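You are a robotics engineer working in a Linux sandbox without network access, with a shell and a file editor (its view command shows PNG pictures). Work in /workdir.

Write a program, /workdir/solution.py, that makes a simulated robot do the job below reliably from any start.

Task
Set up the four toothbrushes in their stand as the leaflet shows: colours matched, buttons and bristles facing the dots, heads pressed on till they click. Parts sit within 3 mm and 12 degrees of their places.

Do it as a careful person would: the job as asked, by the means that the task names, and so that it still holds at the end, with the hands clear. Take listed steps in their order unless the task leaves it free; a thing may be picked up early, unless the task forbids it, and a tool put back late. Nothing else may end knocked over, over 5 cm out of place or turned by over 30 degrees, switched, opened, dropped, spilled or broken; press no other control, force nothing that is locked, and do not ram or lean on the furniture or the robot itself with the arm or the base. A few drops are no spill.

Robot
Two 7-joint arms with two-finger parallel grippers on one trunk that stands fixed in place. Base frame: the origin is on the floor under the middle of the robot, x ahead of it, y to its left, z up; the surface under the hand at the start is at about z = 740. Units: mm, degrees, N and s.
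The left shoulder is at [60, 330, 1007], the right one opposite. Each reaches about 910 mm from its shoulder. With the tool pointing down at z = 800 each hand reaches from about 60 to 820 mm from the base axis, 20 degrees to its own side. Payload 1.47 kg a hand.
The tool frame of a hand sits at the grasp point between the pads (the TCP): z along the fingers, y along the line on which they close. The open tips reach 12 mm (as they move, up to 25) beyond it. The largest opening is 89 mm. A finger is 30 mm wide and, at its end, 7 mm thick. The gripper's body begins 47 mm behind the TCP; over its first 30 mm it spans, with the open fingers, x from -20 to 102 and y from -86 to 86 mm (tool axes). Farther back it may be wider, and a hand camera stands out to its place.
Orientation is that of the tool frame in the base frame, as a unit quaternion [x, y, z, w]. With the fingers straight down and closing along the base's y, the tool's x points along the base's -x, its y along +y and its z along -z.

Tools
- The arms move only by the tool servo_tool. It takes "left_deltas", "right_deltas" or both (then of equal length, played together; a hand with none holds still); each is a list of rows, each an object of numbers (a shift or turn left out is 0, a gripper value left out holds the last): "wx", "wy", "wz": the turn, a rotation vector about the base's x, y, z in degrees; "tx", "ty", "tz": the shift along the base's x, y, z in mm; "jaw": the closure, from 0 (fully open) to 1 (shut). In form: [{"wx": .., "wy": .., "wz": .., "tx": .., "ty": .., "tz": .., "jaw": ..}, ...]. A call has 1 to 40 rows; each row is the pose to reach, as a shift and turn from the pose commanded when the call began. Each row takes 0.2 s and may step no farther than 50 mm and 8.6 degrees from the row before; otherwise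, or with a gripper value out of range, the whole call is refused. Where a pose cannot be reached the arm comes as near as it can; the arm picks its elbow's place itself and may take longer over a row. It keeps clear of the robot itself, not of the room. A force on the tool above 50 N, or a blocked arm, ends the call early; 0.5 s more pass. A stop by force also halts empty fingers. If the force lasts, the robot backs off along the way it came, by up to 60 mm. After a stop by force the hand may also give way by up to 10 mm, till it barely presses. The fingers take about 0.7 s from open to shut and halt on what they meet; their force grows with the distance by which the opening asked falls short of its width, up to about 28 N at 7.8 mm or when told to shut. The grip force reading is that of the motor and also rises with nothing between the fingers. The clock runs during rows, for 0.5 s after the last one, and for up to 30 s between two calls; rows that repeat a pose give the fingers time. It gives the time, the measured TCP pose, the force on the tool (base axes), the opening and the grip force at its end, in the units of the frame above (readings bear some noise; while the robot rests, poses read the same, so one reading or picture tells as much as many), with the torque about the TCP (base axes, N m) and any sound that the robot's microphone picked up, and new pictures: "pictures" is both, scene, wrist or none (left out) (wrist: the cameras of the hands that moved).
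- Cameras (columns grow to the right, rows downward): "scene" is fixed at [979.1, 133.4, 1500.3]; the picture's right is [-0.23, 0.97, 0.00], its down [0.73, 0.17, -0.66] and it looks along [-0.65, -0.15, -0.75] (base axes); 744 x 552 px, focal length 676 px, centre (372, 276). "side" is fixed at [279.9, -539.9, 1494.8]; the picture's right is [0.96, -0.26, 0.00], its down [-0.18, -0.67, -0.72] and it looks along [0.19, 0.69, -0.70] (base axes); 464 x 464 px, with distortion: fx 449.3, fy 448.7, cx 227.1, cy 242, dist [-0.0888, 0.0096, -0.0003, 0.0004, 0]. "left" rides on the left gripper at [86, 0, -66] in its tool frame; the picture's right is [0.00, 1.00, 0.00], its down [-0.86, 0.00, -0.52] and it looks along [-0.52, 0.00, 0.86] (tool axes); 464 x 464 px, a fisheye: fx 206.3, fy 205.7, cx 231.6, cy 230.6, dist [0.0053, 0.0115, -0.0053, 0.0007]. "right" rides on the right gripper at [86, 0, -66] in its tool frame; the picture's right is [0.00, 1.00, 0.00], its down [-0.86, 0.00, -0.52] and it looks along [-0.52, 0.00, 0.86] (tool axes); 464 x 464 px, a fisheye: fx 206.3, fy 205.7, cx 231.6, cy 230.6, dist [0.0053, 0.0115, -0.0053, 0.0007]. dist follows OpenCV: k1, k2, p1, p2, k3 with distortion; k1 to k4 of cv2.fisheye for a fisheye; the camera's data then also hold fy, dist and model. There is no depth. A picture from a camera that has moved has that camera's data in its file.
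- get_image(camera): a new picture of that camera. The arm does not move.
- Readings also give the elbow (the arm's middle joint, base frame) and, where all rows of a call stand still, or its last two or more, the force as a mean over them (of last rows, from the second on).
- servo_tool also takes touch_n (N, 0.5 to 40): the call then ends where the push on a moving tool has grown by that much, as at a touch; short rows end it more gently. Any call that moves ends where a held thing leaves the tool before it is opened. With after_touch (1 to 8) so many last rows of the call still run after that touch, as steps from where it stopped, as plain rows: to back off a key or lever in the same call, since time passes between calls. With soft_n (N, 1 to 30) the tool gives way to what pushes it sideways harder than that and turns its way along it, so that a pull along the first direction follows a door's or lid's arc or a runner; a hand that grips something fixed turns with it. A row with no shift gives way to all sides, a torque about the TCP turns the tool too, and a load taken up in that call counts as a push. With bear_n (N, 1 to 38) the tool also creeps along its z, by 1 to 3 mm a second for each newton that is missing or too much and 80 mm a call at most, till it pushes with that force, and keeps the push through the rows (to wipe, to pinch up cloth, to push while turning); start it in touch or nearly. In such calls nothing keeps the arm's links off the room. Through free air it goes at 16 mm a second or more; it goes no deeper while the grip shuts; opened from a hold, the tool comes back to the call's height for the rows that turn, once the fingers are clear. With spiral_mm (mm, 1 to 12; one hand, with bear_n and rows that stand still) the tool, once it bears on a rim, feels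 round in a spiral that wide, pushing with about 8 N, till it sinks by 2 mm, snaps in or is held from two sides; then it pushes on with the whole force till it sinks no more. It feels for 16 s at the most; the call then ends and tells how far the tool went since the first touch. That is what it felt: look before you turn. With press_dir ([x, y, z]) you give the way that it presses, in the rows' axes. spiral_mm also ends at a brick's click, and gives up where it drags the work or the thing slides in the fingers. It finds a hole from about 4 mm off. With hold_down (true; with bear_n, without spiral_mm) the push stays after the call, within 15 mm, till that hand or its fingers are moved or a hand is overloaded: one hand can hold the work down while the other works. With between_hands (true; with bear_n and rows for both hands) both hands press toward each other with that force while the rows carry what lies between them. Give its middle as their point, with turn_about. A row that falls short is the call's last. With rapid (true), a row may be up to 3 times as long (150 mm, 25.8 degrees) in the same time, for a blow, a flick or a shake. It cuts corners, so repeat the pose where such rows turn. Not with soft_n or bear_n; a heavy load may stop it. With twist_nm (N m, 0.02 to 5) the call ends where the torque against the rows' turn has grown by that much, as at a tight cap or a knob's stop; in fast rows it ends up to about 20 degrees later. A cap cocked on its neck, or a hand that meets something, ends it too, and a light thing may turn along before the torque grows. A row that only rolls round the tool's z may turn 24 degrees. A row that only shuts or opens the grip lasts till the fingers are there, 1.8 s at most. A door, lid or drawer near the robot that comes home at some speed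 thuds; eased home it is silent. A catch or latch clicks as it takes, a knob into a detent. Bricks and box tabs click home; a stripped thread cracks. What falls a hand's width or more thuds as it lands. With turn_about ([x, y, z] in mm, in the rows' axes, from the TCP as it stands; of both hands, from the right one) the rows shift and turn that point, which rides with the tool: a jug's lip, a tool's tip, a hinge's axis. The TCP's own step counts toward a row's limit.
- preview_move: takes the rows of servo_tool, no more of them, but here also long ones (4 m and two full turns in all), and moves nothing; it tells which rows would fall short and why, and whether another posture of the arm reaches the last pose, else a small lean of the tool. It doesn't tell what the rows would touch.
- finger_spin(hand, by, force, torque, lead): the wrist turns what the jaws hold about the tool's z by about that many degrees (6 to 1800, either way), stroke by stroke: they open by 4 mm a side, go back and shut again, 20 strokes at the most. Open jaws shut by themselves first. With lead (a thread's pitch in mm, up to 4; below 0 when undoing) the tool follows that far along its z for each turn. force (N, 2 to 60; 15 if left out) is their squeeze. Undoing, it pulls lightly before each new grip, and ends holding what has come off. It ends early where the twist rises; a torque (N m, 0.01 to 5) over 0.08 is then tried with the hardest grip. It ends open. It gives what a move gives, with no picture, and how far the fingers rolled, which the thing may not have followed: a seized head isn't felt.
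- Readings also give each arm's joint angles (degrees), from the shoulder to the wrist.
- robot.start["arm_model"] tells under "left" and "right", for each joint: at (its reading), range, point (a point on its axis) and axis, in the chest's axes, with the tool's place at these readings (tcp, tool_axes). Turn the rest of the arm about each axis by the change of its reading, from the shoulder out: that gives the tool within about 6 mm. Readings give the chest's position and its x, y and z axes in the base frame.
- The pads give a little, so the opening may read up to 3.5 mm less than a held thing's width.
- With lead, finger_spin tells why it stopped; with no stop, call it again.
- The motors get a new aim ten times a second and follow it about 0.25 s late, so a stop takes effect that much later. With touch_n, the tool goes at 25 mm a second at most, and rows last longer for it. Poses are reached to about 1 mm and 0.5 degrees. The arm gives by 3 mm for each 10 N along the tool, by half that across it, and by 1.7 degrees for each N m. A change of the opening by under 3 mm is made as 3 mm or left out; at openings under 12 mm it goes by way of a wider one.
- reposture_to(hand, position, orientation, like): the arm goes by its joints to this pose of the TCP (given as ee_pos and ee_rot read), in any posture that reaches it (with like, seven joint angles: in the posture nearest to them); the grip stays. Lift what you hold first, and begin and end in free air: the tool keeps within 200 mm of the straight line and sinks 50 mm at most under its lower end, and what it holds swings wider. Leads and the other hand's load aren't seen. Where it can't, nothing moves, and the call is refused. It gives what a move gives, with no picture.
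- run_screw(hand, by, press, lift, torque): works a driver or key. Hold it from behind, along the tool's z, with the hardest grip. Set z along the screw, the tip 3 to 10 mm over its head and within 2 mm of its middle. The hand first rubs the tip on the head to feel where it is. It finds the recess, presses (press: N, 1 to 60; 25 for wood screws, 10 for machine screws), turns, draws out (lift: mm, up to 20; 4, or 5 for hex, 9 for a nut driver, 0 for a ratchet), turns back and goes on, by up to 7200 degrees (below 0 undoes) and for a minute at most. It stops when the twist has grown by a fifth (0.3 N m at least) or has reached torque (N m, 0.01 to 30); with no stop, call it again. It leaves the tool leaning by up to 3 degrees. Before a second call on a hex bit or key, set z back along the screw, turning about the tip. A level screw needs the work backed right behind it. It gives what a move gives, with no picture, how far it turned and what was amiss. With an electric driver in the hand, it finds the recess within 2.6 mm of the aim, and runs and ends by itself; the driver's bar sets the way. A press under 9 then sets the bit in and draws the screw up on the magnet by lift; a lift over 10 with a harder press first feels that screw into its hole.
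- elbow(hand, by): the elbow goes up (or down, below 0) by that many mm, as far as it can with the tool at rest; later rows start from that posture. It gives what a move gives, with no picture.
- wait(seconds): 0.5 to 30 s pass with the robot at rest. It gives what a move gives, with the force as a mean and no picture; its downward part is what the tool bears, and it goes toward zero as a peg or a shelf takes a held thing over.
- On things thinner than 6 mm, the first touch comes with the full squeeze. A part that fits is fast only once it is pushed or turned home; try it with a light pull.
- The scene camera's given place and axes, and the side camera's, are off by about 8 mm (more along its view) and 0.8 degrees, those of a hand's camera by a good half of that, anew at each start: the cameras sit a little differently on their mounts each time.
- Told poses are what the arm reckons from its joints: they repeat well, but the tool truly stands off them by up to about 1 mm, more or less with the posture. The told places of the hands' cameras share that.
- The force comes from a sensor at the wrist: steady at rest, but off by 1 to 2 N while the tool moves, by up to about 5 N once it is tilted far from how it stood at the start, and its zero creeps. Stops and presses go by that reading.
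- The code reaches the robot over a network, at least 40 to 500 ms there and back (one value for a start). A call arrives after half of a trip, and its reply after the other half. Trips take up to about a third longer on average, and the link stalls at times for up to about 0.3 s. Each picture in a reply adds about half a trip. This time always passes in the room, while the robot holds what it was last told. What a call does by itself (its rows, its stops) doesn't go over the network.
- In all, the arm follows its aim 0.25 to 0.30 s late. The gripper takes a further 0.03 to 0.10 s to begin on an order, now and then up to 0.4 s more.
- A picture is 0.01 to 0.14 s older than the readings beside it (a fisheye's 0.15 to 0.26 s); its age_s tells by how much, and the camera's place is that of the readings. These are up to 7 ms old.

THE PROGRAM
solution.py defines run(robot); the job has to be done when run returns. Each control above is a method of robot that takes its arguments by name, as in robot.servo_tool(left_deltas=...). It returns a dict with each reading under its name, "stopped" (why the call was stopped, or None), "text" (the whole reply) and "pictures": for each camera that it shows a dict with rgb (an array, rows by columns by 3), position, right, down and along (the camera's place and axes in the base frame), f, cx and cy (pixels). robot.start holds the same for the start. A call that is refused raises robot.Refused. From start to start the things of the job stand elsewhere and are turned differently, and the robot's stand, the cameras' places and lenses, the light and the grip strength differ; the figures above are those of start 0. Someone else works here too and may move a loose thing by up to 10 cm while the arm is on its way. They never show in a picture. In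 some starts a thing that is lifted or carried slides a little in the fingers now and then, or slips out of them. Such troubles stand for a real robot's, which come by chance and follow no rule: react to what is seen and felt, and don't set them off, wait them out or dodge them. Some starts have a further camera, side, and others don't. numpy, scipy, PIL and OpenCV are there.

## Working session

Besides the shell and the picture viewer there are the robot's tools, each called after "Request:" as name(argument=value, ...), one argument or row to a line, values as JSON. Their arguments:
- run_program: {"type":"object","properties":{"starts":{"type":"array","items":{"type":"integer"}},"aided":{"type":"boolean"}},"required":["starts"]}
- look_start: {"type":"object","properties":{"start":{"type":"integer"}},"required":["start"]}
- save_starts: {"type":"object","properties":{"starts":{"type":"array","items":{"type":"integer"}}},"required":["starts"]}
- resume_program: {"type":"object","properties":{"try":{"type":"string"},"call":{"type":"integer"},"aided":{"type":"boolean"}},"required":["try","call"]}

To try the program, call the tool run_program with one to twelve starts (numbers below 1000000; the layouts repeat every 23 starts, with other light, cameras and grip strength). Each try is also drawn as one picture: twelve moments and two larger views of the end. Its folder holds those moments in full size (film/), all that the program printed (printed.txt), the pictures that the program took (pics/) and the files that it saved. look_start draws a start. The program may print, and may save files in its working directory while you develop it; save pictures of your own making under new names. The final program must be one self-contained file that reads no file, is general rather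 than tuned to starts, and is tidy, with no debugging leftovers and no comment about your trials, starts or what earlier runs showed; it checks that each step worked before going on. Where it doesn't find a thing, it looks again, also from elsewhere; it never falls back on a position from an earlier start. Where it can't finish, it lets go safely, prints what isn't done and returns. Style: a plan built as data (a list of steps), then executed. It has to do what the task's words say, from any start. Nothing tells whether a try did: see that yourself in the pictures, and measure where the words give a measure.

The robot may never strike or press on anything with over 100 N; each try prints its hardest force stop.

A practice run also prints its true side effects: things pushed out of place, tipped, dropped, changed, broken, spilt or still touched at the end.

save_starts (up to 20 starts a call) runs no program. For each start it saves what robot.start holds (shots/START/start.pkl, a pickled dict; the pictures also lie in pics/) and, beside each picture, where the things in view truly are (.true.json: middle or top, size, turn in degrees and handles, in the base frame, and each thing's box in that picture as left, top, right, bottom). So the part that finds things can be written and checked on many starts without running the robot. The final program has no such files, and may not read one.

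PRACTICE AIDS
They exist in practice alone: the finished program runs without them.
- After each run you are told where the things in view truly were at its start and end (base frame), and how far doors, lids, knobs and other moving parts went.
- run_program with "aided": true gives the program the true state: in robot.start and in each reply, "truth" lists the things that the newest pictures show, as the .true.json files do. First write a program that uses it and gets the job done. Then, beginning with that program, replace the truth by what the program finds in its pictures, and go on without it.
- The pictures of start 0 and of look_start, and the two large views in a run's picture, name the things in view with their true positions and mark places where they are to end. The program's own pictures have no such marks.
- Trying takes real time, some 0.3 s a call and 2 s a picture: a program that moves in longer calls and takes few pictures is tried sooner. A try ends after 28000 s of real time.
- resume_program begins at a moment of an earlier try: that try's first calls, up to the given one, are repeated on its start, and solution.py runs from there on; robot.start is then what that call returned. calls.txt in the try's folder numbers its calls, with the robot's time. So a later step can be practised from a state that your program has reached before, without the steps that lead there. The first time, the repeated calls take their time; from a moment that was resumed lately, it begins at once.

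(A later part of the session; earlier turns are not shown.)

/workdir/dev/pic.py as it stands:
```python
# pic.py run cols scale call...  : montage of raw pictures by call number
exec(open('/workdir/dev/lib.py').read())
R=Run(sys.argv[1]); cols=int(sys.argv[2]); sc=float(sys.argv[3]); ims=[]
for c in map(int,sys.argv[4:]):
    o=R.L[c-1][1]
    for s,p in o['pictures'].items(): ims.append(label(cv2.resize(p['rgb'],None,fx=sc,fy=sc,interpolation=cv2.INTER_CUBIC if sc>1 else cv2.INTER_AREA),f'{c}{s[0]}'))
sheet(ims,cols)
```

Request:
run_program(
  starts=[66,67,68,69,70,71,72,73],
  aided=true,
)

```text
start 66: the program ran to its end; ended at 647 s after 279 calls; force stops 1, the hardest at 50 N; side effects: none; picture: runs/023_start66/film.png
truly, at the start (base frame, mm): toothbrush stand middle [613.0, -135.0, 770.0], turned -54.0 degrees; blue toothbrush handle middle [483.0, 13.0, 818.0], turned -64.0 degrees; blue marker ring middle [631.0, -331.0, 764.0], turned -89.0 degrees; pink toothbrush handle middle [637.0, 99.0, 818.0], turned -119.0 degrees; pink marker ring middle [566.0, -331.0, 764.0], turned -89.0 degrees; green toothbrush handle middle [573.0, 44.0, 818.0], turned -89.0 degrees; green marker ring middle [631.0, -271.0, 764.0], turned -89.0 degrees; yellow toothbrush handle middle [507.0, 98.0, 818.0], turned -39.0 degrees; yellow marker ring middle [566.0, -271.0, 764.0], turned -89.0 degrees; new brush head middle [472.0, -102.0, 789.0], turned -89.0 degrees; new brush head middle [473.0, -168.0, 789.0], turned -54.0 degrees; new brush head middle [474.0, -231.0, 789.0], turned -114.0 degrees; new brush head middle [474.0, -298.0, 789.0], turned -74.0 degrees; grey work board middle [554.0, -121.0, 753.0], turned -89.0 degrees
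truly, at the end (base frame, mm): toothbrush stand middle [613.0, -135.0, 770.0], turned -54.0 degrees; blue toothbrush handle middle [572.0, -68.0, 828.0], turned -55.0 degrees; blue marker ring middle [572.0, -68.0, 870.0], turned 70.0 degrees; pink toothbrush handle middle [602.0, -111.0, 828.0], turned -52.0 degrees; pink marker ring middle [603.0, -111.0, 870.0], turned 67.0 degrees; green toothbrush handle middle [633.0, -152.0, 828.0], turned -54.0 degrees; green marker ring middle [633.0, -152.0, 870.0], turned 156.0 degrees; yellow toothbrush handle middle [663.0, -194.0, 828.0], turned -55.0 degrees; yellow marker ring middle [663.0, -195.0, 870.0], turned 103.0 degrees; new brush head middle [631.0, -154.0, 911.0], turned -55.0 degrees; new brush head middle [662.0, -196.0, 911.0], turned -52.0 degrees; new brush head middle [601.0, -112.0, 911.0], turned -52.0 degrees; new brush head middle [570.0, -69.0, 911.0], turned -59.0 degrees; boat funnel middle [545.0, 485.0, 762.0], turned -90.0 degrees; funnel crown middle [465.0, 561.0, 746.0], turned -90.0 degrees; boat funnel middle [545.0, 540.0, 762.0], turned -90.0 degrees
taps Ha1 Ha1 Ha1 Ha1 Ri1 Ri1 Ri1 Ri1 He1 He1 He1 He1
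yaws b-1 p2 g0 y-1 n-1 n2 n2 n-5

start 67: the program ran to its end; ended at 1982 s after 564 calls; force stops 0; side effects: none; picture: runs/023_start67/film.png
truly, at the start (base frame, mm): toothbrush stand middle [563.0, -44.0, 770.0], turned 135.0 degrees; blue toothbrush handle middle [435.0, 92.0, 818.0], turned -65.0 degrees; blue marker ring middle [582.0, -253.0, 764.0], turned -90.0 degrees; pink toothbrush handle middle [590.0, 177.0, 818.0], turned -120.0 degrees; pink marker ring middle [517.0, -253.0, 764.0], turned -90.0 degrees; green toothbrush handle middle [525.0, 122.0, 818.0], turned -90.0 degrees; green marker ring middle [581.0, -193.0, 764.0], turned -90.0 degrees; yellow toothbrush handle middle [460.0, 177.0, 818.0], turned -40.0 degrees; yellow marker ring middle [516.0, -193.0, 764.0], turned -90.0 degrees; new brush head middle [424.0, -23.0, 789.0], turned -90.0 degrees; new brush head middle [424.0, -90.0, 789.0], turned -55.0 degrees; new brush head middle [424.0, -152.0, 789.0], turned -115.0 degrees; new brush head middle [424.0, -219.0, 789.0], turned -75.0 degrees; grey work board middle [506.0, -43.0, 753.0], turned -90.0 degrees; boat funnel middle [495.0, 535.0, 762.0], turned -90.0 degrees
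truly, at the end (base frame, mm): toothbrush stand middle [563.0, -44.0, 770.0], turned 135.0 degrees; blue toothbrush handle middle [614.0, -103.0, 828.0], turned 134.0 degrees; blue marker ring middle [614.0, -103.0, 870.0], turned -116.0 degrees; pink toothbrush handle middle [577.0, -66.0, 828.0], turned 135.0 degrees; pink marker ring middle [577.0, -66.0, 870.0], turned -105.0 degrees; green toothbrush handle middle [540.0, -30.0, 828.0], turned 134.0 degrees; green marker ring middle [562.0, -108.0, 756.0], turned -91.0 degrees; yellow toothbrush handle middle [503.0, 7.0, 828.0], turned 136.0 degrees; yellow marker ring middle [504.0, 7.0, 870.0], turned -38.0 degrees; new brush head middle [579.0, -65.0, 911.0], turned 134.0 degrees; new brush head middle [615.0, -102.0, 911.0], turned 129.0 degrees; new brush head middle [652.0, -37.0, 755.0], turned -144.0 degrees; new brush head middle [505.0, 9.0, 911.0], turned 136.0 degrees; boat funnel middle [495.0, 535.0, 762.0], turned -90.0 degrees; boat funnel middle [495.0, 590.0, 762.0], turned -90.0 degrees; funnel crown middle [415.0, 611.0, 746.0], turned -90.0 degrees
53 the green handle was DROPPED
54 search green handle
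70 search green handle
109 the yellow handle was DROPPED
110 search yellow handle
176 the green ring was DROPPED
177 search green ring
188 the green ring cannot be got at
190 search green ring
199 no grasp brings the green ring to its place
200 search green ring
206 no grasp brings the green ring to its place
207 search green ring
213 no grasp brings the green ring to its place
214 search green ring
227 the green ring cannot be got at
229 search green ring
236 no grasp brings the green ring to its place
243 the yellow ring was DROPPED
244 search yellow ring
255 the yellow ring has not been caught
256 search yellow ring
268 the right arm did not get through
272 the yellow ring cannot be got at
274 search yellow ring
283 the yellow ring cannot be got at
285 search yellow ring
295 the yellow ring cannot be got at
297 search yellow ring
328 the teal head was DROPPED
329 put_aside
444 search green ring
457 the green ring cannot be got at
459 search green ring
472 the green ring cannot be got at
474 search green ring
487 the green ring cannot be got at
489 search green ring
501 the green ring cannot be got at
503 search green ring
511 no grasp brings the green ring to its place
511 search green ring
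517 no grasp brings the green ring to its place
517 search green ring
530 the green ring cannot be got at
532 search green ring
546 the green ring cannot be got at
548 search green ring
560 the green ring cannot be got at
not done: put ring green
not done: put head green
not done: face head green
not done: click head green
taps Ha1 Ha1 Ha1 Ha1 Ri1 Ri2 Ri2 He1 He1 He1
yaws b-1 p0 g-1 y1 n-1 n-6 n1

start 68: the program ran to its end; ended at 2418 s after 543 calls; force stops 0; side effects: none; picture: runs/023_start68/film.png
truly, at the start (base frame, mm): toothbrush stand middle [690.0, -18.0, 770.0], turned -85.0 degrees; blue toothbrush handle middle [564.0, 96.0, 818.0], turned -60.0 degrees; blue marker ring middle [739.0, -235.0, 764.0], turned -85.0 degrees; pink toothbrush handle middle [711.0, 194.0, 818.0], turned -115.0 degrees; pink marker ring middle [674.0, -240.0, 764.0], turned -85.0 degrees; green toothbrush handle middle [651.0, 134.0, 818.0], turned -85.0 degrees; green marker ring middle [734.0, -175.0, 764.0], turned -85.0 degrees; yellow toothbrush handle middle [582.0, 183.0, 818.0], turned -35.0 degrees; yellow marker ring middle [669.0, -181.0, 764.0], turned -85.0 degrees; new brush head middle [562.0, -19.0, 789.0], turned -85.0 degrees; new brush head middle [568.0, -85.0, 789.0], turned -50.0 degrees; new brush head middle [574.0, -148.0, 789.0], turned -110.0 degrees; new brush head middle [579.0, -214.0, 789.0], turned -70.0 degrees
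truly, at the end (base frame, mm): toothbrush stand middle [690.0, -18.0, 770.0], turned -85.0 degrees; blue toothbrush handle middle [689.0, 60.0, 828.0], turned -85.0 degrees; blue marker ring middle [689.0, 60.0, 870.0], turned -17.0 degrees; pink toothbrush handle middle [694.0, 8.0, 828.0], turned -89.0 degrees; pink marker ring middle [694.0, 9.0, 870.0], turned 15.0 degrees; green toothbrush handle middle [699.0, -43.0, 828.0], turned -84.0 degrees; green marker ring middle [698.0, -43.0, 870.0], turned -4.0 degrees; yellow toothbrush handle middle [703.0, -95.0, 828.0], turned -85.0 degrees; yellow marker ring middle [703.0, -95.0, 870.0], turned 99.0 degrees; new brush head middle [701.0, -96.0, 911.0], turned -81.0 degrees; new brush head middle [692.0, 8.0, 911.0], turned -82.0 degrees; new brush head middle [687.0, 60.0, 911.0], turned -84.0 degrees; new brush head middle [696.0, -44.0, 911.0], turned -83.0 degrees; boat funnel middle [645.0, 585.0, 762.0], turned -90.0 degrees; funnel crown middle [565.0, 661.0, 746.0], turned -90.0 degrees; boat funnel middle [645.0, 640.0, 762.0], turned -90.0 degrees
24 the yellow handle was DROPPED
25 search yellow handle
30 no grasp brings the yellow handle to its place
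30 search yellow handle
35 no grasp brings the yellow handle to its place
35 search yellow handle
45 the left arm did not get through
46 the yellow handle is not where it was
46 search yellow handle
52 no grasp brings the yellow handle to its place
52 search yellow handle
58 no grasp brings the yellow handle to its place
66 the green handle was DROPPED
67 search green handle
72 no grasp brings the green handle to its place
72 search green handle
77 no grasp brings the green handle to its place
77 search green handle
82 no grasp brings the green handle to its place
82 search green handle
88 no grasp brings the green handle to its place
88 search green handle
94 no grasp brings the green handle to its place
94 search green handle
101 no grasp brings the green handle to its place
241 search yellow handle
264 search yellow handle
274 the yellow handle is not where it was
275 search yellow handle
284 the yellow handle is not where it was
284 search yellow handle
292 the yellow handle is not where it was
293 search yellow handle
311 search green handle
329 search green handle
383 the teal head is not where it was
384 search teal head
440 search yellow handle
480 the yellow ring was DROPPED
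481 search yellow ring
taps Ha1 Ha1 Ri1 Ri1 He2 He4 Ha1 Ri1 He1 Ha1 Ri1 He1
yaws b0 p-4 g1 y0 n4 n3 n1 n2

start 69: the program ran to its end; ended at 2249 s after 692 calls; force stops 0; side effects: none; picture: runs/023_start69/film.png
truly, at the start (base frame, mm): toothbrush stand middle [525.0, 32.0, 770.0], turned -93.0 degrees; blue toothbrush handle middle [417.0, 162.0, 818.0], turned -68.0 degrees; blue marker ring middle [544.0, -189.0, 764.0], turned -93.0 degrees; pink toothbrush handle middle [576.0, 240.0, 818.0], turned -123.0 degrees; pink marker ring middle [479.0, -186.0, 764.0], turned -93.0 degrees; green toothbrush handle middle [508.0, 188.0, 818.0], turned -93.0 degrees; green marker ring middle [547.0, -130.0, 764.0], turned -93.0 degrees; yellow toothbrush handle middle [446.0, 246.0, 818.0], turned -43.0 degrees; yellow marker ring middle [482.0, -126.0, 764.0], turned -93.0 degrees; new brush head middle [399.0, 48.0, 789.0], turned -93.0 degrees; new brush head middle [396.0, -18.0, 789.0], turned -58.0 degrees; new brush head middle [393.0, -81.0, 789.0], turned -118.0 degrees; new brush head middle [389.0, -147.0, 789.0], turned -78.0 degrees; grey work board middle [480.0, 24.0, 753.0], turned -93.0 degrees; toothbrush leaflet middle [763.0, -25.0, 873.0], turned -90.0 degrees
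truly, at the end (base frame, mm): toothbrush stand middle [525.0, 32.0, 770.0], turned -93.0 degrees; blue toothbrush handle middle [535.0, 109.0, 828.0], turned -94.0 degrees; blue marker ring middle [535.0, 109.0, 870.0], turned 4.0 degrees; pink toothbrush handle middle [533.0, 57.0, 828.0], turned -91.0 degrees; pink marker ring middle [532.0, 57.0, 870.0], turned 89.0 degrees; green toothbrush handle middle [530.0, 6.0, 828.0], turned -95.0 degrees; green marker ring middle [530.0, 5.0, 870.0], turned 1.0 degrees; yellow toothbrush handle middle [527.0, -47.0, 828.0], turned -94.0 degrees; yellow marker ring middle [528.0, -46.0, 870.0], turned 65.0 degrees; new brush head middle [528.0, 6.0, 911.0], turned -92.0 degrees; new brush head middle [475.0, -74.0, 758.0], turned 9.0 degrees; new brush head middle [531.0, 57.0, 911.0], turned -90.0 degrees; new brush head middle [533.0, 109.0, 911.0], turned -93.0 degrees
65 the yellow handle was DROPPED
66 search yellow handle
77 the yellow handle is not where it was
78 search yellow handle
96 search yellow handle
148 the pink ring was DROPPED
149 search pink ring
161 the pink ring has not been caught
162 search pink ring
289 the teal head was DROPPED
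290 search teal head
335 the teal head has not been caught
336 search teal head
379 doubt_slot 3
379 find_stand
381 search teal head
414 doubt_slot 3
414 find_stand
417 search teal head
431 the teal head cannot be got at
433 search teal head
444 the teal head cannot be got at
445 search teal head
471 doubt_slot 3
471 find_stand
474 search teal head
496 search teal head
572 put_aside
576 the teal head does not go on
577 search teal head
650 doubt_slot 3
650 find_stand
652 search teal head
661 no grasp brings the teal head to its place
661 search teal head
666 no grasp brings the teal head to its place
666 search teal head
671 no grasp brings the teal head to its place
671 search teal head
676 no grasp brings the teal head to its place
676 search teal head
681 no grasp brings the teal head to its place
681 search teal head
686 no grasp brings the teal head to its place
686 search teal head
691 no grasp brings the teal head to its place
not done: put head yellow
not done: face head yellow
not done: click head yellow
taps Ha1 Ha1 Ha1 Ha1 Ri1 Ri1 Ri1 Ri1 He1 He1 He1 He6 He2 He1 He14 He13
yaws b-1 p2 g-2 y-1 n1 n3 n0

start 70: the program ran to its end; ended at 2479 s after 722 calls; force stops 0; side effects: none; picture: runs/023_start70/film.png
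truly, at the start (base frame, mm): toothbrush stand middle [695.0, -47.0, 770.0], turned 149.0 degrees; blue toothbrush handle middle [568.0, 117.0, 818.0], turned -63.0 degrees; blue marker ring middle [725.0, -223.0, 764.0], turned -88.0 degrees; pink toothbrush handle middle [719.0, 208.0, 818.0], turned -118.0 degrees; pink marker ring middle [660.0, -225.0, 764.0], turned -88.0 degrees; green toothbrush handle middle [656.0, 150.0, 818.0], turned -88.0 degrees; green marker ring middle [723.0, -163.0, 764.0], turned -88.0 degrees; yellow toothbrush handle middle [589.0, 203.0, 818.0], turned -38.0 degrees; yellow marker ring middle [658.0, -165.0, 764.0], turned -88.0 degrees; new brush head middle [560.0, 2.0, 789.0], turned -88.0 degrees; new brush head middle [562.0, -65.0, 789.0], turned -53.0 degrees; new brush head middle [565.0, -127.0, 789.0], turned -113.0 degrees; new brush head middle [567.0, -194.0, 789.0], turned -73.0 degrees; grey work board middle [642.0, -15.0, 753.0], turned -88.0 degrees
truly, at the end (base frame, mm): toothbrush stand middle [695.0, -47.0, 770.0], turned 149.0 degrees; blue toothbrush handle middle [759.0, -91.0, 828.0], turned 146.0 degrees; blue marker ring middle [759.0, -92.0, 870.0], turned -29.0 degrees; pink toothbrush handle middle [715.0, -65.0, 828.0], turned 151.0 degrees; pink marker ring middle [715.0, -65.0, 870.0], turned 45.0 degrees; green toothbrush handle middle [670.0, -38.0, 828.0], turned 147.0 degrees; green marker ring middle [670.0, -38.0, 870.0], turned 46.0 degrees; yellow toothbrush handle middle [625.0, -12.0, 828.0], turned 150.0 degrees; yellow marker ring middle [625.0, -12.0, 870.0], turned -110.0 degrees; new brush head middle [716.0, -63.0, 911.0], turned 147.0 degrees; new brush head middle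 [671.0, -36.0, 911.0], turned 147.0 degrees; new brush head middle [618.0, 49.0, 758.0], turned 139.0 degrees; new brush head middle [760.0, -90.0, 911.0], turned 150.0 degrees; funnel crown middle [565.0, 611.0, 746.0], turned -90.0 degrees; boat funnel middle [645.0, 535.0, 762.0], turned -90.0 degrees; boat funnel middle [645.0, 590.0, 762.0], turned -90.0 degrees
38 the pink handle has slipped in the fingers
39 search pink handle
113 the pink ring was DROPPED
114 search pink ring
204 the teal head was DROPPED
205 search teal head
224 the teal head was DROPPED
225 search teal head
376 put_aside
381 the teal head does not go on
382 search teal head
400 find_stand
402 doubt_slot 2
402 put_aside
406 find_stand
410 the seat of the teal head is not where it was
410 search green handle
427 search green handle
461 search green ring
473 no grasp brings the green ring to its place
473 search green ring
493 search teal head
575 search teal head
631 doubt_slot 3
631 find_stand
634 search teal head
643 no grasp brings the teal head to its place
643 search teal head
649 no grasp brings the teal head to its place
649 search teal head
655 no grasp brings the teal head to its place
655 search teal head
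661 no grasp brings the teal head to its place
661 search teal head
667 no grasp brings the teal head to its place
667 search teal head
673 no grasp brings the teal head to its place
673 search teal head
679 no grasp brings the teal head to its place
679 search teal head
685 no grasp brings the teal head to its place
685 search teal head
691 no grasp brings the teal head to its place
691 search teal head
697 no grasp brings the teal head to its place
697 search teal head
703 no grasp brings the teal head to its place
703 search teal head
709 no grasp brings the teal head to its place
709 search teal head
715 no grasp brings the teal head to its place
715 search teal head
721 no grasp brings the teal head to its place
not done: put head yellow
not done: face head yellow
not done: click head yellow
taps Ha1 Ha1 Ha1 Ha1 Ri1 Ri1 Ri1 Ri1 He1 He1 He14 Ha1 Ri1 He3 He8
yaws b-3 p2 g-2 y1 n-2 n-2 n1

start 71: the program ran to its end; ended at 1149 s after 440 calls; force stops 0; side effects: none; picture: runs/023_start71/film.png
truly, at the start (base frame, mm): toothbrush stand middle [634.0, -41.0, 770.0], turned -133.0 degrees; blue toothbrush handle middle [539.0, 126.0, 818.0], turned -71.0 degrees; blue marker ring middle [645.0, -233.0, 764.0], turned -96.0 degrees; pink toothbrush handle middle [702.0, 193.0, 818.0], turned -126.0 degrees; pink marker ring middle [580.0, -226.0, 764.0], turned -96.0 degrees; green toothbrush handle middle [632.0, 146.0, 818.0], turned -96.0 degrees; green marker ring middle [652.0, -173.0, 764.0], turned -96.0 degrees; yellow toothbrush handle middle [573.0, 208.0, 818.0], turned -46.0 degrees; yellow marker ring middle [587.0, -166.0, 764.0], turned -96.0 degrees; new brush head middle [514.0, 13.0, 789.0], turned -96.0 degrees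; new brush head middle [507.0, -53.0, 789.0], turned -61.0 degrees; new brush head middle [500.0, -115.0, 789.0], turned -121.0 degrees; new brush head middle [493.0, -181.0, 789.0], turned -81.0 degrees; grey work board middle [594.0, -16.0, 753.0], turned -96.0 degrees
truly, at the end (base frame, mm): toothbrush stand middle [634.0, -41.0, 770.0], turned -133.0 degrees; blue toothbrush handle middle [692.0, 12.0, 828.0], turned -137.0 degrees; blue marker ring middle [692.0, 12.0, 870.0], turned -120.0 degrees; pink toothbrush handle middle [656.0, -26.0, 828.0], turned -127.0 degrees; pink marker ring middle [657.0, -26.0, 870.0], turned 139.0 degrees; green toothbrush handle middle [621.0, -65.0, 828.0], turned -133.0 degrees; green marker ring middle [621.0, -64.0, 870.0], turned 129.0 degrees; yellow toothbrush handle middle [586.0, -103.0, 828.0], turned -133.0 degrees; yellow marker ring middle [586.0, -102.0, 870.0], turned 62.0 degrees; new brush head middle [620.0, -63.0, 911.0], turned -132.0 degrees; new brush head middle [655.0, -25.0, 911.0], turned -132.0 degrees; new brush head middle [584.0, -102.0, 911.0], turned -130.0 degrees; new brush head middle [690.0, 13.0, 911.0], turned -135.0 degrees; boat funnel middle [595.0, 535.0, 762.0], turned -90.0 degrees; funnel crown middle [515.0, 611.0, 746.0], turned -90.0 degrees; boat funnel middle [595.0, 590.0, 762.0], turned -90.0 degrees
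52 the green handle was DROPPED
53 search green handle
69 search green handle
122 the blue ring was DROPPED
123 search blue ring
134 the blue ring has not been caught
135 search blue ring
147 the blue ring has not been caught
148 the right arm did not get through
149 search blue ring
160 the blue ring has not been caught
161 the right arm did not get through
162 search blue ring
186 the pink ring was DROPPED
187 search pink ring
214 the green ring was DROPPED
215 search green ring
taps Ha1 Ha1 Ha1 Ha1 Ri1 Ri1 Ri2 Ri1 He1 He11 He1 He1
yaws b-4 p6 g0 y0 n1 n1 n3 n-2

start 72: the program ran to its end; ended at 1452 s after 379 calls; force stops 1, the hardest at 50 N; side effects: none; picture: runs/023_start72/film.png
truly, at the start (base frame, mm): toothbrush stand middle [619.0, 92.0, 770.0], turned 55.0 degrees; blue toothbrush handle middle [502.0, 209.0, 818.0], turned -68.0 degrees; blue marker ring middle [629.0, -143.0, 764.0], turned -93.0 degrees; pink toothbrush handle middle [661.0, 286.0, 818.0], turned -123.0 degrees; pink marker ring middle [564.0, -140.0, 764.0], turned -93.0 degrees; green toothbrush handle middle [593.0, 234.0, 818.0], turned -93.0 degrees; green marker ring middle [632.0, -83.0, 764.0], turned -93.0 degrees; yellow toothbrush handle middle [531.0, 292.0, 818.0], turned -43.0 degrees; yellow marker ring middle [567.0, -80.0, 764.0], turned -93.0 degrees; new brush head middle [484.0, 94.0, 789.0], turned -93.0 degrees; new brush head middle [481.0, 28.0, 789.0], turned -58.0 degrees; new brush head middle [477.0, -35.0, 789.0], turned -118.0 degrees; new brush head middle [474.0, -101.0, 789.0], turned -78.0 degrees; grey work board middle [565.0, 70.0, 753.0], turned -93.0 degrees
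truly, at the end (base frame, mm): toothbrush stand middle [619.0, 92.0, 770.0], turned 55.0 degrees; blue toothbrush handle middle [569.0, 32.0, 828.0], turned 55.0 degrees; blue marker ring middle [569.0, 32.0, 870.0], turned 155.0 degrees; pink toothbrush handle middle [629.0, 284.0, 818.0], turned 54.0 degrees; pink marker ring middle [564.0, -140.0, 764.0], turned -93.0 degrees; green toothbrush handle middle [629.0, 117.0, 828.0], turned 53.0 degrees; green marker ring middle [629.0, 117.0, 870.0], turned -131.0 degrees; yellow toothbrush handle middle [660.0, 159.0, 828.0], turned 54.0 degrees; yellow marker ring middle [660.0, 159.0, 870.0], turned 145.0 degrees; new brush head middle [661.0, 157.0, 911.0], turned 53.0 degrees; new brush head middle [631.0, 115.0, 911.0], turned 53.0 degrees; new brush head middle [571.0, 31.0, 911.0], turned 55.0 degrees; new brush head middle [474.0, -101.0, 789.0], turned -78.0 degrees; boat funnel middle [545.0, 685.0, 762.0], turned -90.0 degrees
50 the pink handle was DROPPED
51 search pink handle
57 no grasp brings the pink handle to its place
57 search pink handle
66 no grasp brings the pink handle to its place
66 search pink handle
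77 the pink handle is not where it was
78 search pink handle
84 no grasp brings the pink handle to its place
84 search pink handle
93 the pink handle is not where it was
94 search pink handle
100 no grasp brings the pink handle to its place
273 search pink handle
281 no grasp brings the pink handle to its place
281 search pink handle
298 search pink handle
322 the pink handle is not where it was
322 search pink handle
341 the front of the pink handle does not show
341 search pink handle
not done: put handle pink
not done: put ring pink
not done: put head pink
not done: face head pink
not done: click head pink
taps Ha1 Ha1 Ha1 Ri1 Ri1 Ri1 He1 He1 He1
yaws b0 g-2 y-1 n-2 n-2 n0

start 73: the program ran to its end; ended at 2073 s after 543 calls; force stops 0; side effects: none; picture: runs/023_start73/film.png
truly, at the start (base frame, mm): toothbrush stand middle [600.0, -46.0, 770.0], turned -90.0 degrees; blue toothbrush handle middle [484.0, 78.0, 818.0], turned -65.0 degrees; blue marker ring middle [632.0, -266.0, 764.0], turned -90.0 degrees; pink toothbrush handle middle [638.0, 164.0, 818.0], turned -120.0 degrees; pink marker ring middle [567.0, -267.0, 764.0], turned -90.0 degrees; green toothbrush handle middle [574.0, 108.0, 818.0], turned -90.0 degrees; green marker ring middle [631.0, -206.0, 764.0], turned -90.0 degrees; yellow toothbrush handle middle [508.0, 163.0, 818.0], turned -40.0 degrees; yellow marker ring middle [566.0, -207.0, 764.0], turned -90.0 degrees; new brush head middle [473.0, -38.0, 789.0], turned -90.0 degrees; new brush head middle [474.0, -104.0, 789.0], turned -55.0 degrees; new brush head middle [474.0, -167.0, 789.0], turned -115.0 degrees; new brush head middle [475.0, -233.0, 789.0], turned -75.0 degrees; grey work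 board middle [555.0, -57.0, 753.0], turned -90.0 degrees
truly, at the end (base frame, mm): toothbrush stand middle [600.0, -46.0, 770.0], turned -90.0 degrees; blue toothbrush handle middle [606.0, 31.0, 828.0], turned -91.0 degrees; blue marker ring middle [621.0, -162.0, 756.0], turned -25.0 degrees; pink toothbrush handle middle [605.0, -20.0, 828.0], turned -89.0 degrees; pink marker ring middle [605.0, -20.0, 870.0], turned -101.0 degrees; green toothbrush handle middle [606.0, -72.0, 828.0], turned -92.0 degrees; green marker ring middle [606.0, -72.0, 870.0], turned 61.0 degrees; yellow toothbrush handle middle [606.0, -124.0, 828.0], turned -88.0 degrees; yellow marker ring middle [606.0, -124.0, 870.0], turned 71.0 degrees; new brush head middle [603.0, -20.0, 911.0], turned -93.0 degrees; new brush head middle [604.0, -72.0, 911.0], turned -87.0 degrees; new brush head middle [555.0, -141.0, 782.0], turned 140.0 degrees; new brush head middle [603.0, -125.0, 911.0], turned -88.0 degrees
39 the green handle was DROPPED
40 search green handle
72 the pink handle was DROPPED
73 search pink handle
152 the pink ring was DROPPED
153 search pink ring
160 no grasp brings the pink ring to its place
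160 search pink ring
168 no grasp brings the pink ring to its place
168 search pink ring
178 the pink ring is not between the fingers
180 search pink ring
187 no grasp brings the pink ring to its place
187 search pink ring
193 no grasp brings the pink ring to its place
193 search pink ring
199 no grasp brings the pink ring to its place
206 the blue ring was DROPPED
207 search blue ring
216 the blue ring is not where it was
218 search blue ring
235 the blue ring cannot be got at
237 search blue ring
246 the blue ring cannot be got at
248 search blue ring
257 the blue ring cannot be got at
259 search blue ring
268 the blue ring cannot be got at
270 search blue ring
280 the blue ring cannot be got at
290 the teal head was DROPPED
291 search teal head
369 search pink ring
387 search pink ring
408 search blue ring
418 the blue ring cannot be got at
420 search blue ring
429 the blue ring cannot be got at
431 search blue ring
441 the blue ring cannot be got at
443 search blue ring
453 the blue ring cannot be got at
455 search blue ring
464 the blue ring cannot be got at
500 search blue ring
510 the blue ring cannot be got at
512 search blue ring
522 the blue ring cannot be got at
524 search blue ring
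529 no grasp brings the blue ring to its place
529 search blue ring
540 the blue ring cannot be got at
not done: put ring blue
not done: put head blue
not done: face head blue
not done: click head blue
taps Ha1 Ha1 Ha1 Ha1 Ri1 Ri1 He1 He2 Ri1 He1
yaws b-1 p1 g-2 y2 n-3 n3 n2
```

```bash
cd /workdir; cat dev/o.sh; sh dev/o.sh 023_start73 229 237 | cut -c1-190; grep -A12 "grasp .* final" runs/023_start73/out.txt | grep -B4 "recover the blue ring cannot" | grep -v "^--" | grep "close_on" | cut -c1-150 | head -24; grep "   grasp" runs/023_start73/out.txt | sed -n '10,22p'
```

```text
#!/bin/bash
# usage: o.sh run from to  (call numbers)
grep -v identify /workdir/runs/$1/out.txt | sed -E 's/\((right|left) hand\): the force on the tool changed by as much as ?a?/TOUCH/; s/ +/ /g; s/true (yellow|green|pink|blue) toothb[a-z]*/true \1/; s/new brush head/head/; s/toothbrush sta/stand/; s/ marker r[a-z]*//' | awk -v a=$2 -v b=$3 '/^[0-9]/{n=$1} n>=a && n<=b' | cut -c1-170
229 r t914 travel/look_at [493.8 -217.8 951.4 0.2 -0.0 -120.4] F[-0.7 -0.1 0.0] g88.8/0 
 stray blue ring 3 [620 -163 755] lean 0 true blue [621 -162] yaw-115 tilt0 z[752 760]
230 r t918 travel/look_from [612.3 -191.9 885.1 -0.1 0.1 -105.0] F[-0.8 -0.1 0.0] g50.1/0 
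231 r t926 travel/look_from [619.9 -192.9 850.8 -0.0 -0.3 89.8] F[-0.8 0.2 0.0] g50.1/0 
 stray blue ring 5 [621 -162 755] lean 0 true blue [621 -162] yaw-115 tilt0 z[752 760]
== take blue ring slot 0
 grasp right cost 54 tilt 48 at [4 1 12] final
232 r t933 travel/close_on [619.4 -182.6 918.6 28.5 -1.5 -166.2] F[-0.8 -0.7 0.0] g26.8/0 
233 r t938 travel/close_on [620.0 -176.5 838.3 48.2 -2.2 -92.8] F[-0.7 -1.5 0.1] g26.8/0 
 measure RING [620.4 -161.2 751.1] yaw72 lean0.0 d[1.1 0.8 -0.3][0.0 0.0 -0.0] m0.81 s0.91 true blue [621 -162] yaw-115 tilt0 z[752 760]
 measure RING [620.6 -161.7 751.2] yaw72 lean0.0 d[-0.4 -0.3 0.1][0.0 0.0 -0.0] m0.78 s0.91 true blue [621 -162] yaw-115 tilt0 z[752 760]
234 r t939 close_on/take [619.4 -175.9 829.8 48.2 -2.2 -92.8] F[-0.8 -1.1 0.3] g26.8/0 
235 r t942 close_on/take [620.4 -176.4 796.7 48.2 -2.2 -92.8] F[-0.9 -1.8 1.0] g26.8/0 TOUCH 
!! recover the blue ring cannot be got at
236 r t943 recover/run [619.5 -175.9 797.1 48.2 -2.2 -92.8] F[-1.1 -1.9 0.1] g36.0/0 
237 r t945 recover [619.4 -175.4 857.3 48.0 -2.2 -92.8] F[-1.0 -1.2 0.0] g36.0/0 
!! search blue ring 0
234 r t939 close_on/take [619.4 -175.9 829.8 48.2 -2.2 -92.8] F[-0.8 -1.1 0.3] g26.8/0   
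235 r t942 close_on/take [620.4 -176.4 796.7 48.2 -2.2 -92.8] F[-0.9 -1.8 1.0] g26.8/0 (right hand): the force on the tool changed by as much as   
245 r t982 close_on/take [619.3 -176.1 829.8 47.8 -2.7 -93.2] F[-1.0 -0.9 0.4] g26.8/0   
246 r t985 close_on/take [619.1 -176.0 797.5 47.8 -2.7 -93.2] F[-0.9 -1.6 0.3] g26.8/0 (right hand): the force on the tool changed by as much as   
256 r t1030 close_on/take [622.5 -176.1 829.7 47.8 5.3 -84.0] F[-0.8 -1.2 0.3] g26.8/0   
257 r t1033 close_on/take [623.1 -177.1 793.1 47.6 5.1 -84.1] F[0.2 -2.0 -1.2] g27.2/1  (right hand): the force on the tool changed by as much as  
267 r t1082 close_on/take [618.0 -175.5 831.2 48.0 -4.8 -95.8] F[-0.7 -1.2 0.2] g26.8/0   
268 r t1085 close_on/take [618.7 -175.2 799.2 47.9 -4.9 -95.9] F[-0.5 -1.1 0.2] g26.8/0 (right hand): the force on the tool changed by as much as   
279 r t1135 close_on/take [616.8 -178.0 828.4 54.6 -11.9 -102.3] F[-0.4 -1.2 0.4] g26.8/0   
280 r t1137 close_on/take [616.6 -178.4 796.1 54.6 -11.9 -102.3] F[-0.5 -2.4 0.4] g26.4/0 (right hand): the force on the tool changed by as much as   
417 r t1565 close_on/take [620.5 -176.1 830.2 48.2 2.5 -86.8] F[-0.9 -0.8 0.4] g26.4/0   
418 r t1568 close_on/take [621.6 -177.1 794.3 48.2 2.5 -86.8] F[-0.6 -2.1 0.0] g26.4/0 (right hand): the force on the tool changed by as much as   
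428 r t1616 close_on/take [622.1 -175.1 830.2 47.3 7.4 -81.0] F[-0.8 -0.9 0.2] g26.8/0   
429 r t1619 close_on/take [623.6 -174.7 798.0 47.4 7.4 -81.0] F[0.2 -0.5 -0.2] g27.2/0 (right hand): the force on the tool changed by as much as   
440 r t1671 close_on/take [616.4 -178.8 828.4 55.2 -8.5 -98.8] F[-0.6 -0.9 0.2] g26.8/0   
441 r t1674 close_on/take [615.8 -178.7 794.4 55.2 -8.5 -98.8] F[-0.7 -1.6 0.6] g26.8/0 (right hand): the force on the tool changed by as much as   
452 r t1727 close_on/take [617.2 -178.3 828.2 54.9 -11.6 -102.1] F[-0.5 -0.7 0.0] g27.6/0   
453 r t1730 close_on/take [617.3 -179.0 795.0 54.7 -11.8 -102.1] F[-0.7 -0.9 0.3] g27.6/0 (right hand): the force on the tool changed by as much as   
463 r t1780 close_on/take [620.9 -176.1 829.9 48.2 -0.1 -90.1] F[-0.9 -0.6 0.1] g26.8/0   
464 r t1783 close_on/take [620.9 -176.4 796.3 48.1 -0.2 -90.2] F[-1.2 -1.2 0.4] g26.8/0 (right hand): the force on the tool changed by as much as   
509 r t1911 close_on/take [616.5 -178.7 827.5 54.7 -11.7 -101.7] F[-0.8 -0.6 0.1] g26.8/0   
510 r t1913 close_on/take [617.5 -179.2 794.5 54.7 -11.7 -101.7] F[-0.7 -1.8 1.1] g26.8/0 (right hand): the force on the tool changed by as much as   
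521 r t1968 close_on/take [621.5 -175.2 829.0 47.7 5.3 -84.1] F[-0.7 -0.6 0.4] g26.8/0   
522 r t1971 close_on/take [622.1 -176.3 795.5 47.7 5.2 -84.2] F[0.3 -1.2 -0.3] g27.2/1 (right hand): the force on the tool changed by as much as   
   grasp right cost 1 tilt 0 at [0 0 1] final
   grasp left cost 85 tilt 48 at [4 0 -0] to [570 163 762] lean 40
   grasp right cost 1 tilt 8 at [0 0 2] final
   grasp right cost 114 tilt 48 at [6 -2 -3] to [495 118 762] lean 40
   grasp right cost 54 tilt 48 at [4 1 12] final
   grasp right cost 104 tilt 48 at [3 3 12] final
   grasp right cost 154 tilt 48 at [2 3 12] final
   grasp right cost 205 tilt 48 at [3 2 12] final
   grasp right cost 238 tilt 56 at [3 0 13] final
   grasp right cost 6 tilt 0 at [-0 0 16] final
   grasp right cost 6 tilt 0 at [-5 3 9] final
   grasp right cost 9 tilt 0 at [-5 -3 16] final
   grasp right cost 114 tilt 56 at [3 -0 -0] to [482 94 762] lean 40
```

```bash
cd /workdir; sed -n '/^def gripper_boxes/,/^def [a-z]*(/p' src/c_vision.py | head -40; python3 dev/pic.py 023_start73 3 1 232 235 246
```

```text
def gripper_boxes(gap):
    """The gripper as boxes (low corner, high corner) in the tool frame: the fingers, the room
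    between them and, with a margin, the body."""
    half, tip = gap / 2, tip_reach(gap)
    finger = [((-15, half, tip - 12), (15, half + 7.8, tip)),
              ((-15, half, tip - 40), (15, half + 13.6, tip - 12)),
              ((-16, half + 3, tip - 52), (16, half + 23, tip - 36)),
              ((-17, min(half + 3, 12), -75), (17, half + 34, tip - 52))]
    mirrored = [((a[0], -b[1], a[2]), (b[0], -a[1], b[2])) for a, b in finger]
    between = [((-15, -half, -47), (15, half, tip))]
    body = [((-17, -half - 52, -75), (17, half + 52, -40)), ((-22, -54, -75), (38, 54, -47)),
            ((-42, -64, -250), (42, 64, -75)), ((-66, -24, -140), (-40, 24, -82)), ((38, -20, -100), (110, 20, -47))]
    return np.vstack([finger, mirrored, between, np.add(body, [[-3], [3]])])


def tool_pose(reading, side):
    return pose(reading[side + '_ee_pos'], Rotation.from_quat(reading[side + '_ee_rot']).as_matrix())


def told_axes(picture):
    u, _, v = np.linalg.svd(np.c_[picture['right'], picture['down'], picture['along']])
    return u @ v


class Eye:
    """What is known of a hand's camera: its pose on the tool and its colour cast."""

    def __init__(self, start, side):
        picture = start['pictures'][side]
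        self.side = side
        self.told = inv(tool_pose(start, side)) @ pose(picture['position'], told_axes(picture))
        self.mount = self.told.copy()
        self.gain = np.ones(3, np.float32)


class View:
    """One picture of a hand's fisheye camera."""

    def __init__(self, reading, eye):
        self.held = []                      # the outline of what the hand holds
```

View /workdir/v/a.png

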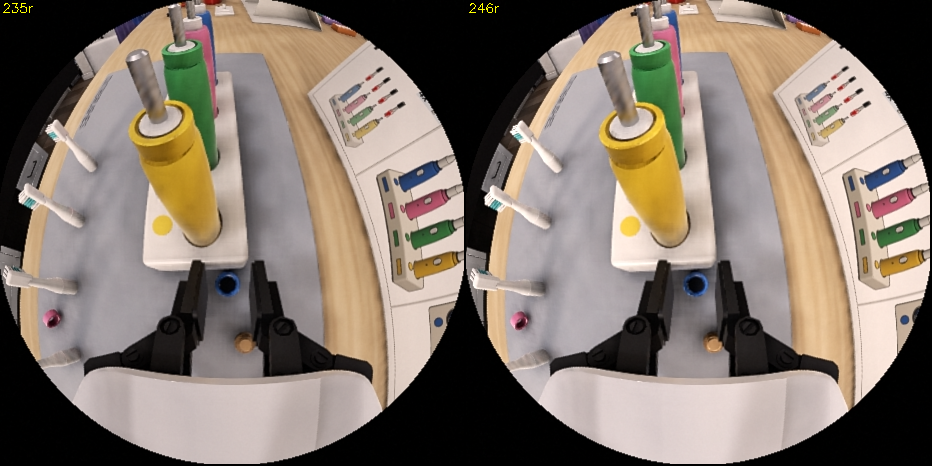

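```bash
cd /workdir; f(){ sh dev/o.sh $1 $2 $3 | grep -v "look_at\|/use\|raise_elbow\|recover/run\|^[0-9]* [lr] t[0-9]* recover\|search" | cut -c1-150; }; f 023_start72 50 94 | grep -v "^[0-9]"; echo; f 023_start72 298 345 | grep -v "^[0-9]"
```

```text
!! recover the pink handle was DROPPED
 stray pink handle 3 [582 149 762] lean 89 true pink [582 149] yaw-136 tilt90 z[750 777]
 stray pink handle 5 [582 149 762] lean 90 true pink [582 149] yaw-136 tilt90 z[750 777]
== take pink handle slot 1
!! recover no grasp brings the pink handle to its place
 stray pink handle 3 [582 150 763] lean 89 true pink [582 149] yaw-136 tilt90 z[750 777]
 stray pink handle 5 [582 150 762] lean 90 true pink [582 149] yaw-136 tilt90 z[750 777]
== take pink handle slot 1
!! recover no grasp brings the pink handle to its place
 stray pink handle 3 [582 151 762] lean 88 true pink [582 149] yaw-136 tilt90 z[750 777]
 stray pink handle 5 [582 150 762] lean 90 true pink [582 149] yaw-136 tilt90 z[750 777]
== take pink handle slot 1
 grasp left cost 274 tilt 73 at [4 0 96] to [559 185 762] lean 90
 measure HANDLE [627.3 194.9 773.7] yaw-134 lean98.4 d[1.1 0.2 -0.1][0.2 -0.4 -0.0] m0.83 s0.94 true pink [582 149] yaw-136 tilt90 z[750 777]
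!! recover the pink handle is not where it was
 stray pink handle 3 [582 151 762] lean 89 true pink [582 149] yaw-136 tilt90 z[750 777]
 stray pink handle 5 [582 150 763] lean 90 true pink [582 149] yaw-136 tilt90 z[750 777]
== take pink handle slot 1
!! recover no grasp brings the pink handle to its place
 stray pink handle 3 [582 150 763] lean 89 true pink [582 149] yaw-136 tilt90 z[750 777]
 stray pink handle 5 [582 150 762] lean 89 true pink [582 149] yaw-136 tilt90 z[750 777]
== take pink handle slot 1
 grasp left cost 324 tilt 73 at [4 0 96] to [559 185 762] lean 90
 measure HANDLE [627.3 194.8 774.1] yaw-134 lean98.6 d[1.1 0.2 -0.0][0.1 -0.4 -0.0] m0.84 s0.94 true pink [582 149] yaw-136 tilt90 z[750 777]
!! recover the pink handle is not where it was

 stray pink handle 3 [514 213 762] lean 87 true pink [513 211] yaw-103 tilt90 z[750 777]
 stray pink handle 5 [519 239 762] lean 90 true pink [513 211] yaw-103 tilt90 z[750 777]
== take pink handle slot 1
 grasp left cost 59 tilt 32 at [5 0 87] to [532 284 751] lean 0
 measure HANDLE [504.8 173.3 759.3] yaw-108 lean85.8 d[1.0 0.3 0.3][0.0 -1.5 1.3] m0.55 s0.75 true pink [513 211] yaw-103 tilt90 z[750 777]
 measure HANDLE [504.4 173.7 760.3] yaw-108 lean85.5 d[1.3 -0.2 0.4][-0.3 0.3 0.7] m0.59 s0.74 true pink [513 211] yaw-103 tilt90 z[750 777]
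== take pink handle slot 1
 measure HANDLE [523.5 291.0 751.1] yaw-28 lean0.0 d[-1.8 1.5 0.9][0.0 0.0 -7.1] m0.12 s0.39 true pink [470 314] yaw-21 tilt90 z[750 777]
!! recover the pink handle is not where it was
 stray pink handle 3 [468 316 761] lean 86 true pink [470 314] yaw-21 tilt90 z[750 777]
 stray pink handle 5 [469 314 762] lean 88 true pink [470 314] yaw-21 tilt90 z[750 777]
== take pink handle slot 1
 grasp left cost 112 tilt 56 at [0 0 93] to [520 188 751] lean 0
 measure HANDLE [404.4 338.5 761.9] yaw153 lean90.0 d[0.4 0.0 -1.7][0.0 -2.2 1.1] m0.51 s0.83 true pink [470 314] yaw-21 tilt90 z[750 777]
 measure HANDLE [405.2 338.7 759.6] yaw152 lean88.5 d[-0.9 -0.2 0.7][-0.3 1.5 -0.2] m0.59 s0.73 true pink [470 314] yaw-21 tilt90 z[750 777]
== take pink handle slot 1
 measure HANDLE [521.9 190.9 751.1] yaw53 lean0.0 d[1.9 0.1 0.5][0.0 0.0 -1.3] m0.82 s0.94 true pink [522 190] yaw-128 tilt0 z[752 884]
 front False
 measure HANDLE [521.8 190.7 751.2] yaw-70 lean0.0 d[0.6 -0.2 0.0][0.0 0.0 0.6] m0.68 s0.79 true pink [522 190] yaw-128 tilt0 z[752 884]
 front False
 measure HANDLE [524.2 189.5 748.5] yaw144 lean0.0 d[-0.9 0.1 -0.4][0.0 0.0 -11.5] m0.66 s0.69 true pink [522 190] yaw-128 tilt0 z[752 884]
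 front False
!! recover the front of the pink handle does not show
```

```bash
cd /workdir; sed -n '/^def fit(/,$p' src/c_vision.py; cat dev/refit.py | head -30; sh dev/o.sh 023_start72 298 342 | grep "look_from\|stray" | cut -c1-110
```

```text
def fit(pieces, feature, guess, views, doubt, hiding=lambda view: (), stages=(2, 2, 1, .5, 0, 0, 0, 0), pivot=pose()):
    """The pose near a guess at which a drawing of the pieces best explains the views.

    doubt gives the guess's uncertainty as three shifts and three turns of the frame pivot, which
    rides on the shape; what has 0 stays fixed. stages are the blurs, in mm, to work through.
    match tells how well the colours agree and sharp how much of the outline shows, up to 1.
    """
    doubt = np.array(doubt, float)
    loose = doubt > 0

    def moved(values):
        change = np.zeros(6)
        change[loose] = values
        return guess @ pivot @ pose(change[:3]) @ turn(change[3:]) @ inv(pivot)

    patches = [Patch(view, pieces, guess, feature, hiding, 10 + 5 * stages[0]) for view in views]
    patches = [patch for patch in patches if patch.usable]
    extent = np.abs(apply(inv(pivot), outline(pieces))).max(0)
    levers = np.array([max(extent[1:]), max(extent[::2]), max(extent[:2])])
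    steps = np.r_[.4, .4, .4, np.degrees(.5 / levers)][loose]
    values = np.zeros(loose.sum())
    for coarse in stages:
        information, pull = np.diag(doubt[loose] ** -2), -values / doubt[loose] ** 2
        for patch in patches:
            more = patch.equations(lambda step: (pieces, moved(values + step)), steps, coarse)
            information, pull = information + more[0], pull + more[1]
        values = values + 1.3 * np.linalg.solve(information, pull)
    spread = np.zeros(6)
    spread[loose] = np.sqrt(np.diag(inv(information)))
    hits, totals = sum((np.array(patch.agreement(pieces, moved(values))) for patch in patches), np.zeros((3, 2))).T
    coloured, spill, sharp = hits / (totals + 5)
    return Fit(moved(values), spread, coloured - spill, sharp)


def fit_body(part, guess, views, shift, hiding):
    """A part's pose from one that may be off by a shift, leaving its spin aside."""
    doubt, pivot = part.freedom(guess, shift, [])
    return fit(part.body, part.feature, guess, views, doubt, hiding, part.stages, pivot).pose


def fit_part(part, guess, views, shift, hiding):
    """A part's fit from a pose that is nearly right."""
    doubt, pivot = part.freedom(guess, shift, views)
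    return fit(part.pieces, part.feature, guess, views, doubt, hiding, (1.5, 1, .5, 0, 0, 0), pivot)


def best_spin(part, frame, views, hiding):
    """A part's pose, spun about its axis to where a drawing of it best explains the views.

    A lying handle may also be the other way round.
    """
    frames, margin = [frame], 24
    if isinstance(part, Handle) and not stands(frame):
        frames, margin = [frame, part.end_for_end(frame)], 50
    patches = [Patch(view, part.pieces, frame, part.feature, hiding, margin) for view in views]
    return min((frame @ turn(Z * spin) for frame in frames for spin in range(0, 360, 15 * len(frames))),
               key=lambda spun: sum(patch.misfit(part.pieces, spun) for patch in patches if patch.usable))


def round_tufts(head, guess, views, hiding):
    """A standing head's pose from where its tufts are; its pale stem may be on any side of them."""
    fits = [fit(HEAD, head.feature, guess @ pose(TUFTS) @ turn(Z * spin) @ pose(-TUFTS), views,
                (2, 2, 0, 0, 0, 20), hiding, (1, 0, 0, 0, 0), pose(TUFTS)) for spin in range(0, 360, 40)]
    return max(fits, key=lambda found: found.sharp + found.match / 2).pose
# refit recorded HEAD fits with the present model; compare with the recorded result and the truth
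exec(open('/workdir/dev/lib.py').read())
from collections import defaultdict
S=defaultdict(list)
for d in sys.argv[1:]:
    R=Run(os.path.basename(d))
    for f in R.fits:
        if f['name']!='HEAD' or f['who']=='identify': continue
        t=R.truth(f)
        if not t or t['tilt']>5 or norm(np.array(t['centre'][:2])-f['fit'][0][:2,3])>5: continue
        v,h=R.inputs(f); n=fit(HEAD,bristled,f['guess'],v,f['doubt'],h,f['stages'],f['pivot']); o=Fit(*f['fit'])
        k=f['who']+('-up' if f['guess'][2,3]>860 else '')+('' if f['doubt'][5] else '-back')
        sight=unit((v[-1].camera-n.pose)[:3,3]*(1,1,0))
        e=lambda x:(apply(x.pose,(2,0,37.5))-t['centre'])
        S[k].append([abs(wrap(yaw_of(o.pose)-t['yaw']+90)),abs(wrap(yaw_of(n.pose)-t['yaw']+90)),norm(e(o)[:2]),norm(e(n)[:2]),(n.pose-o.pose)[:3,3]@sight,o.sharp,n.sharp,o.match,n.match])
for k,a in S.items():
    a=np.array(a); print(k,len(a),'yaw p90',np.percentile(a[:,:2],90,0),'max',a[:,:2].max(0),'xy',a[:,2:4].mean(0),'foot shift',a[:,4].mean().round(2),a[:,4].std().round(2),'min s/m',a[:,5:].min(0))
 stray pink handle 3 [514 213 762] lean 87 true pink [513 211] yaw-103 tilt90 z[750 777]
306 l t1141 travel/look_from [516.9 226.7 857.3 0.1 0.1 164.9] F[0.1 -0.1 -0.1] g49.6/0 
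308 r t1150 travel/look_from [503.7 211.5 854.5 9.3 -7.3 -29.7] F[-0.2 -0.5 0.2] g50.0/0 
 stray pink handle 5 [519 239 762] lean 90 true pink [513 211] yaw-103 tilt90 z[750 777]
321 l t1207 travel/look_from [548.1 278.1 949.7 11.8 29.4 159.0] F[0.6 -0.2 -0.1] g39.6/0 
322 l t1210 travel/look_from [602.0 263.2 862.2 -0.1 -0.2 164.9] F[0.1 -0.2 -0.2] g49.6/0 
 stray pink handle 3 [468 316 761] lean 86 true pink [470 314] yaw-21 tilt90 z[750 777]
326 l t1242 travel/look_from [455.1 320.4 855.8 -0.0 -0.2 -120.3] F[0.1 -0.3 -0.1] g49.6/0 
327 l t1248 travel/look_from [455.1 320.1 855.8 0.0 0.3 74.8] F[0.1 -0.2 -0.1] g49.6/0 
 stray pink handle 5 [469 314 762] lean 88 true pink [470 314] yaw-21 tilt90 z[750 777]
337 l t1302 travel/look_from [547.0 231.0 941.2 -18.3 13.5 162.0] F[0.1 0.2 0.1] g50.0/0 
338 l t1307 travel/look_from [557.0 250.3 860.9 0.2 0.4 -119.9] F[0.0 -0.1 -0.3] g50.0/0 
339 l t1313 travel/look_from [549.1 92.3 955.7 0.3 -0.4 105.1] F[0.1 -0.1 -0.4] g50.0/0 
341 r t1322 travel/look_from [449.2 216.1 882.9 9.5 -7.6 -29.5] F[-0.1 -0.8 -0.1] g50.0/0 
```

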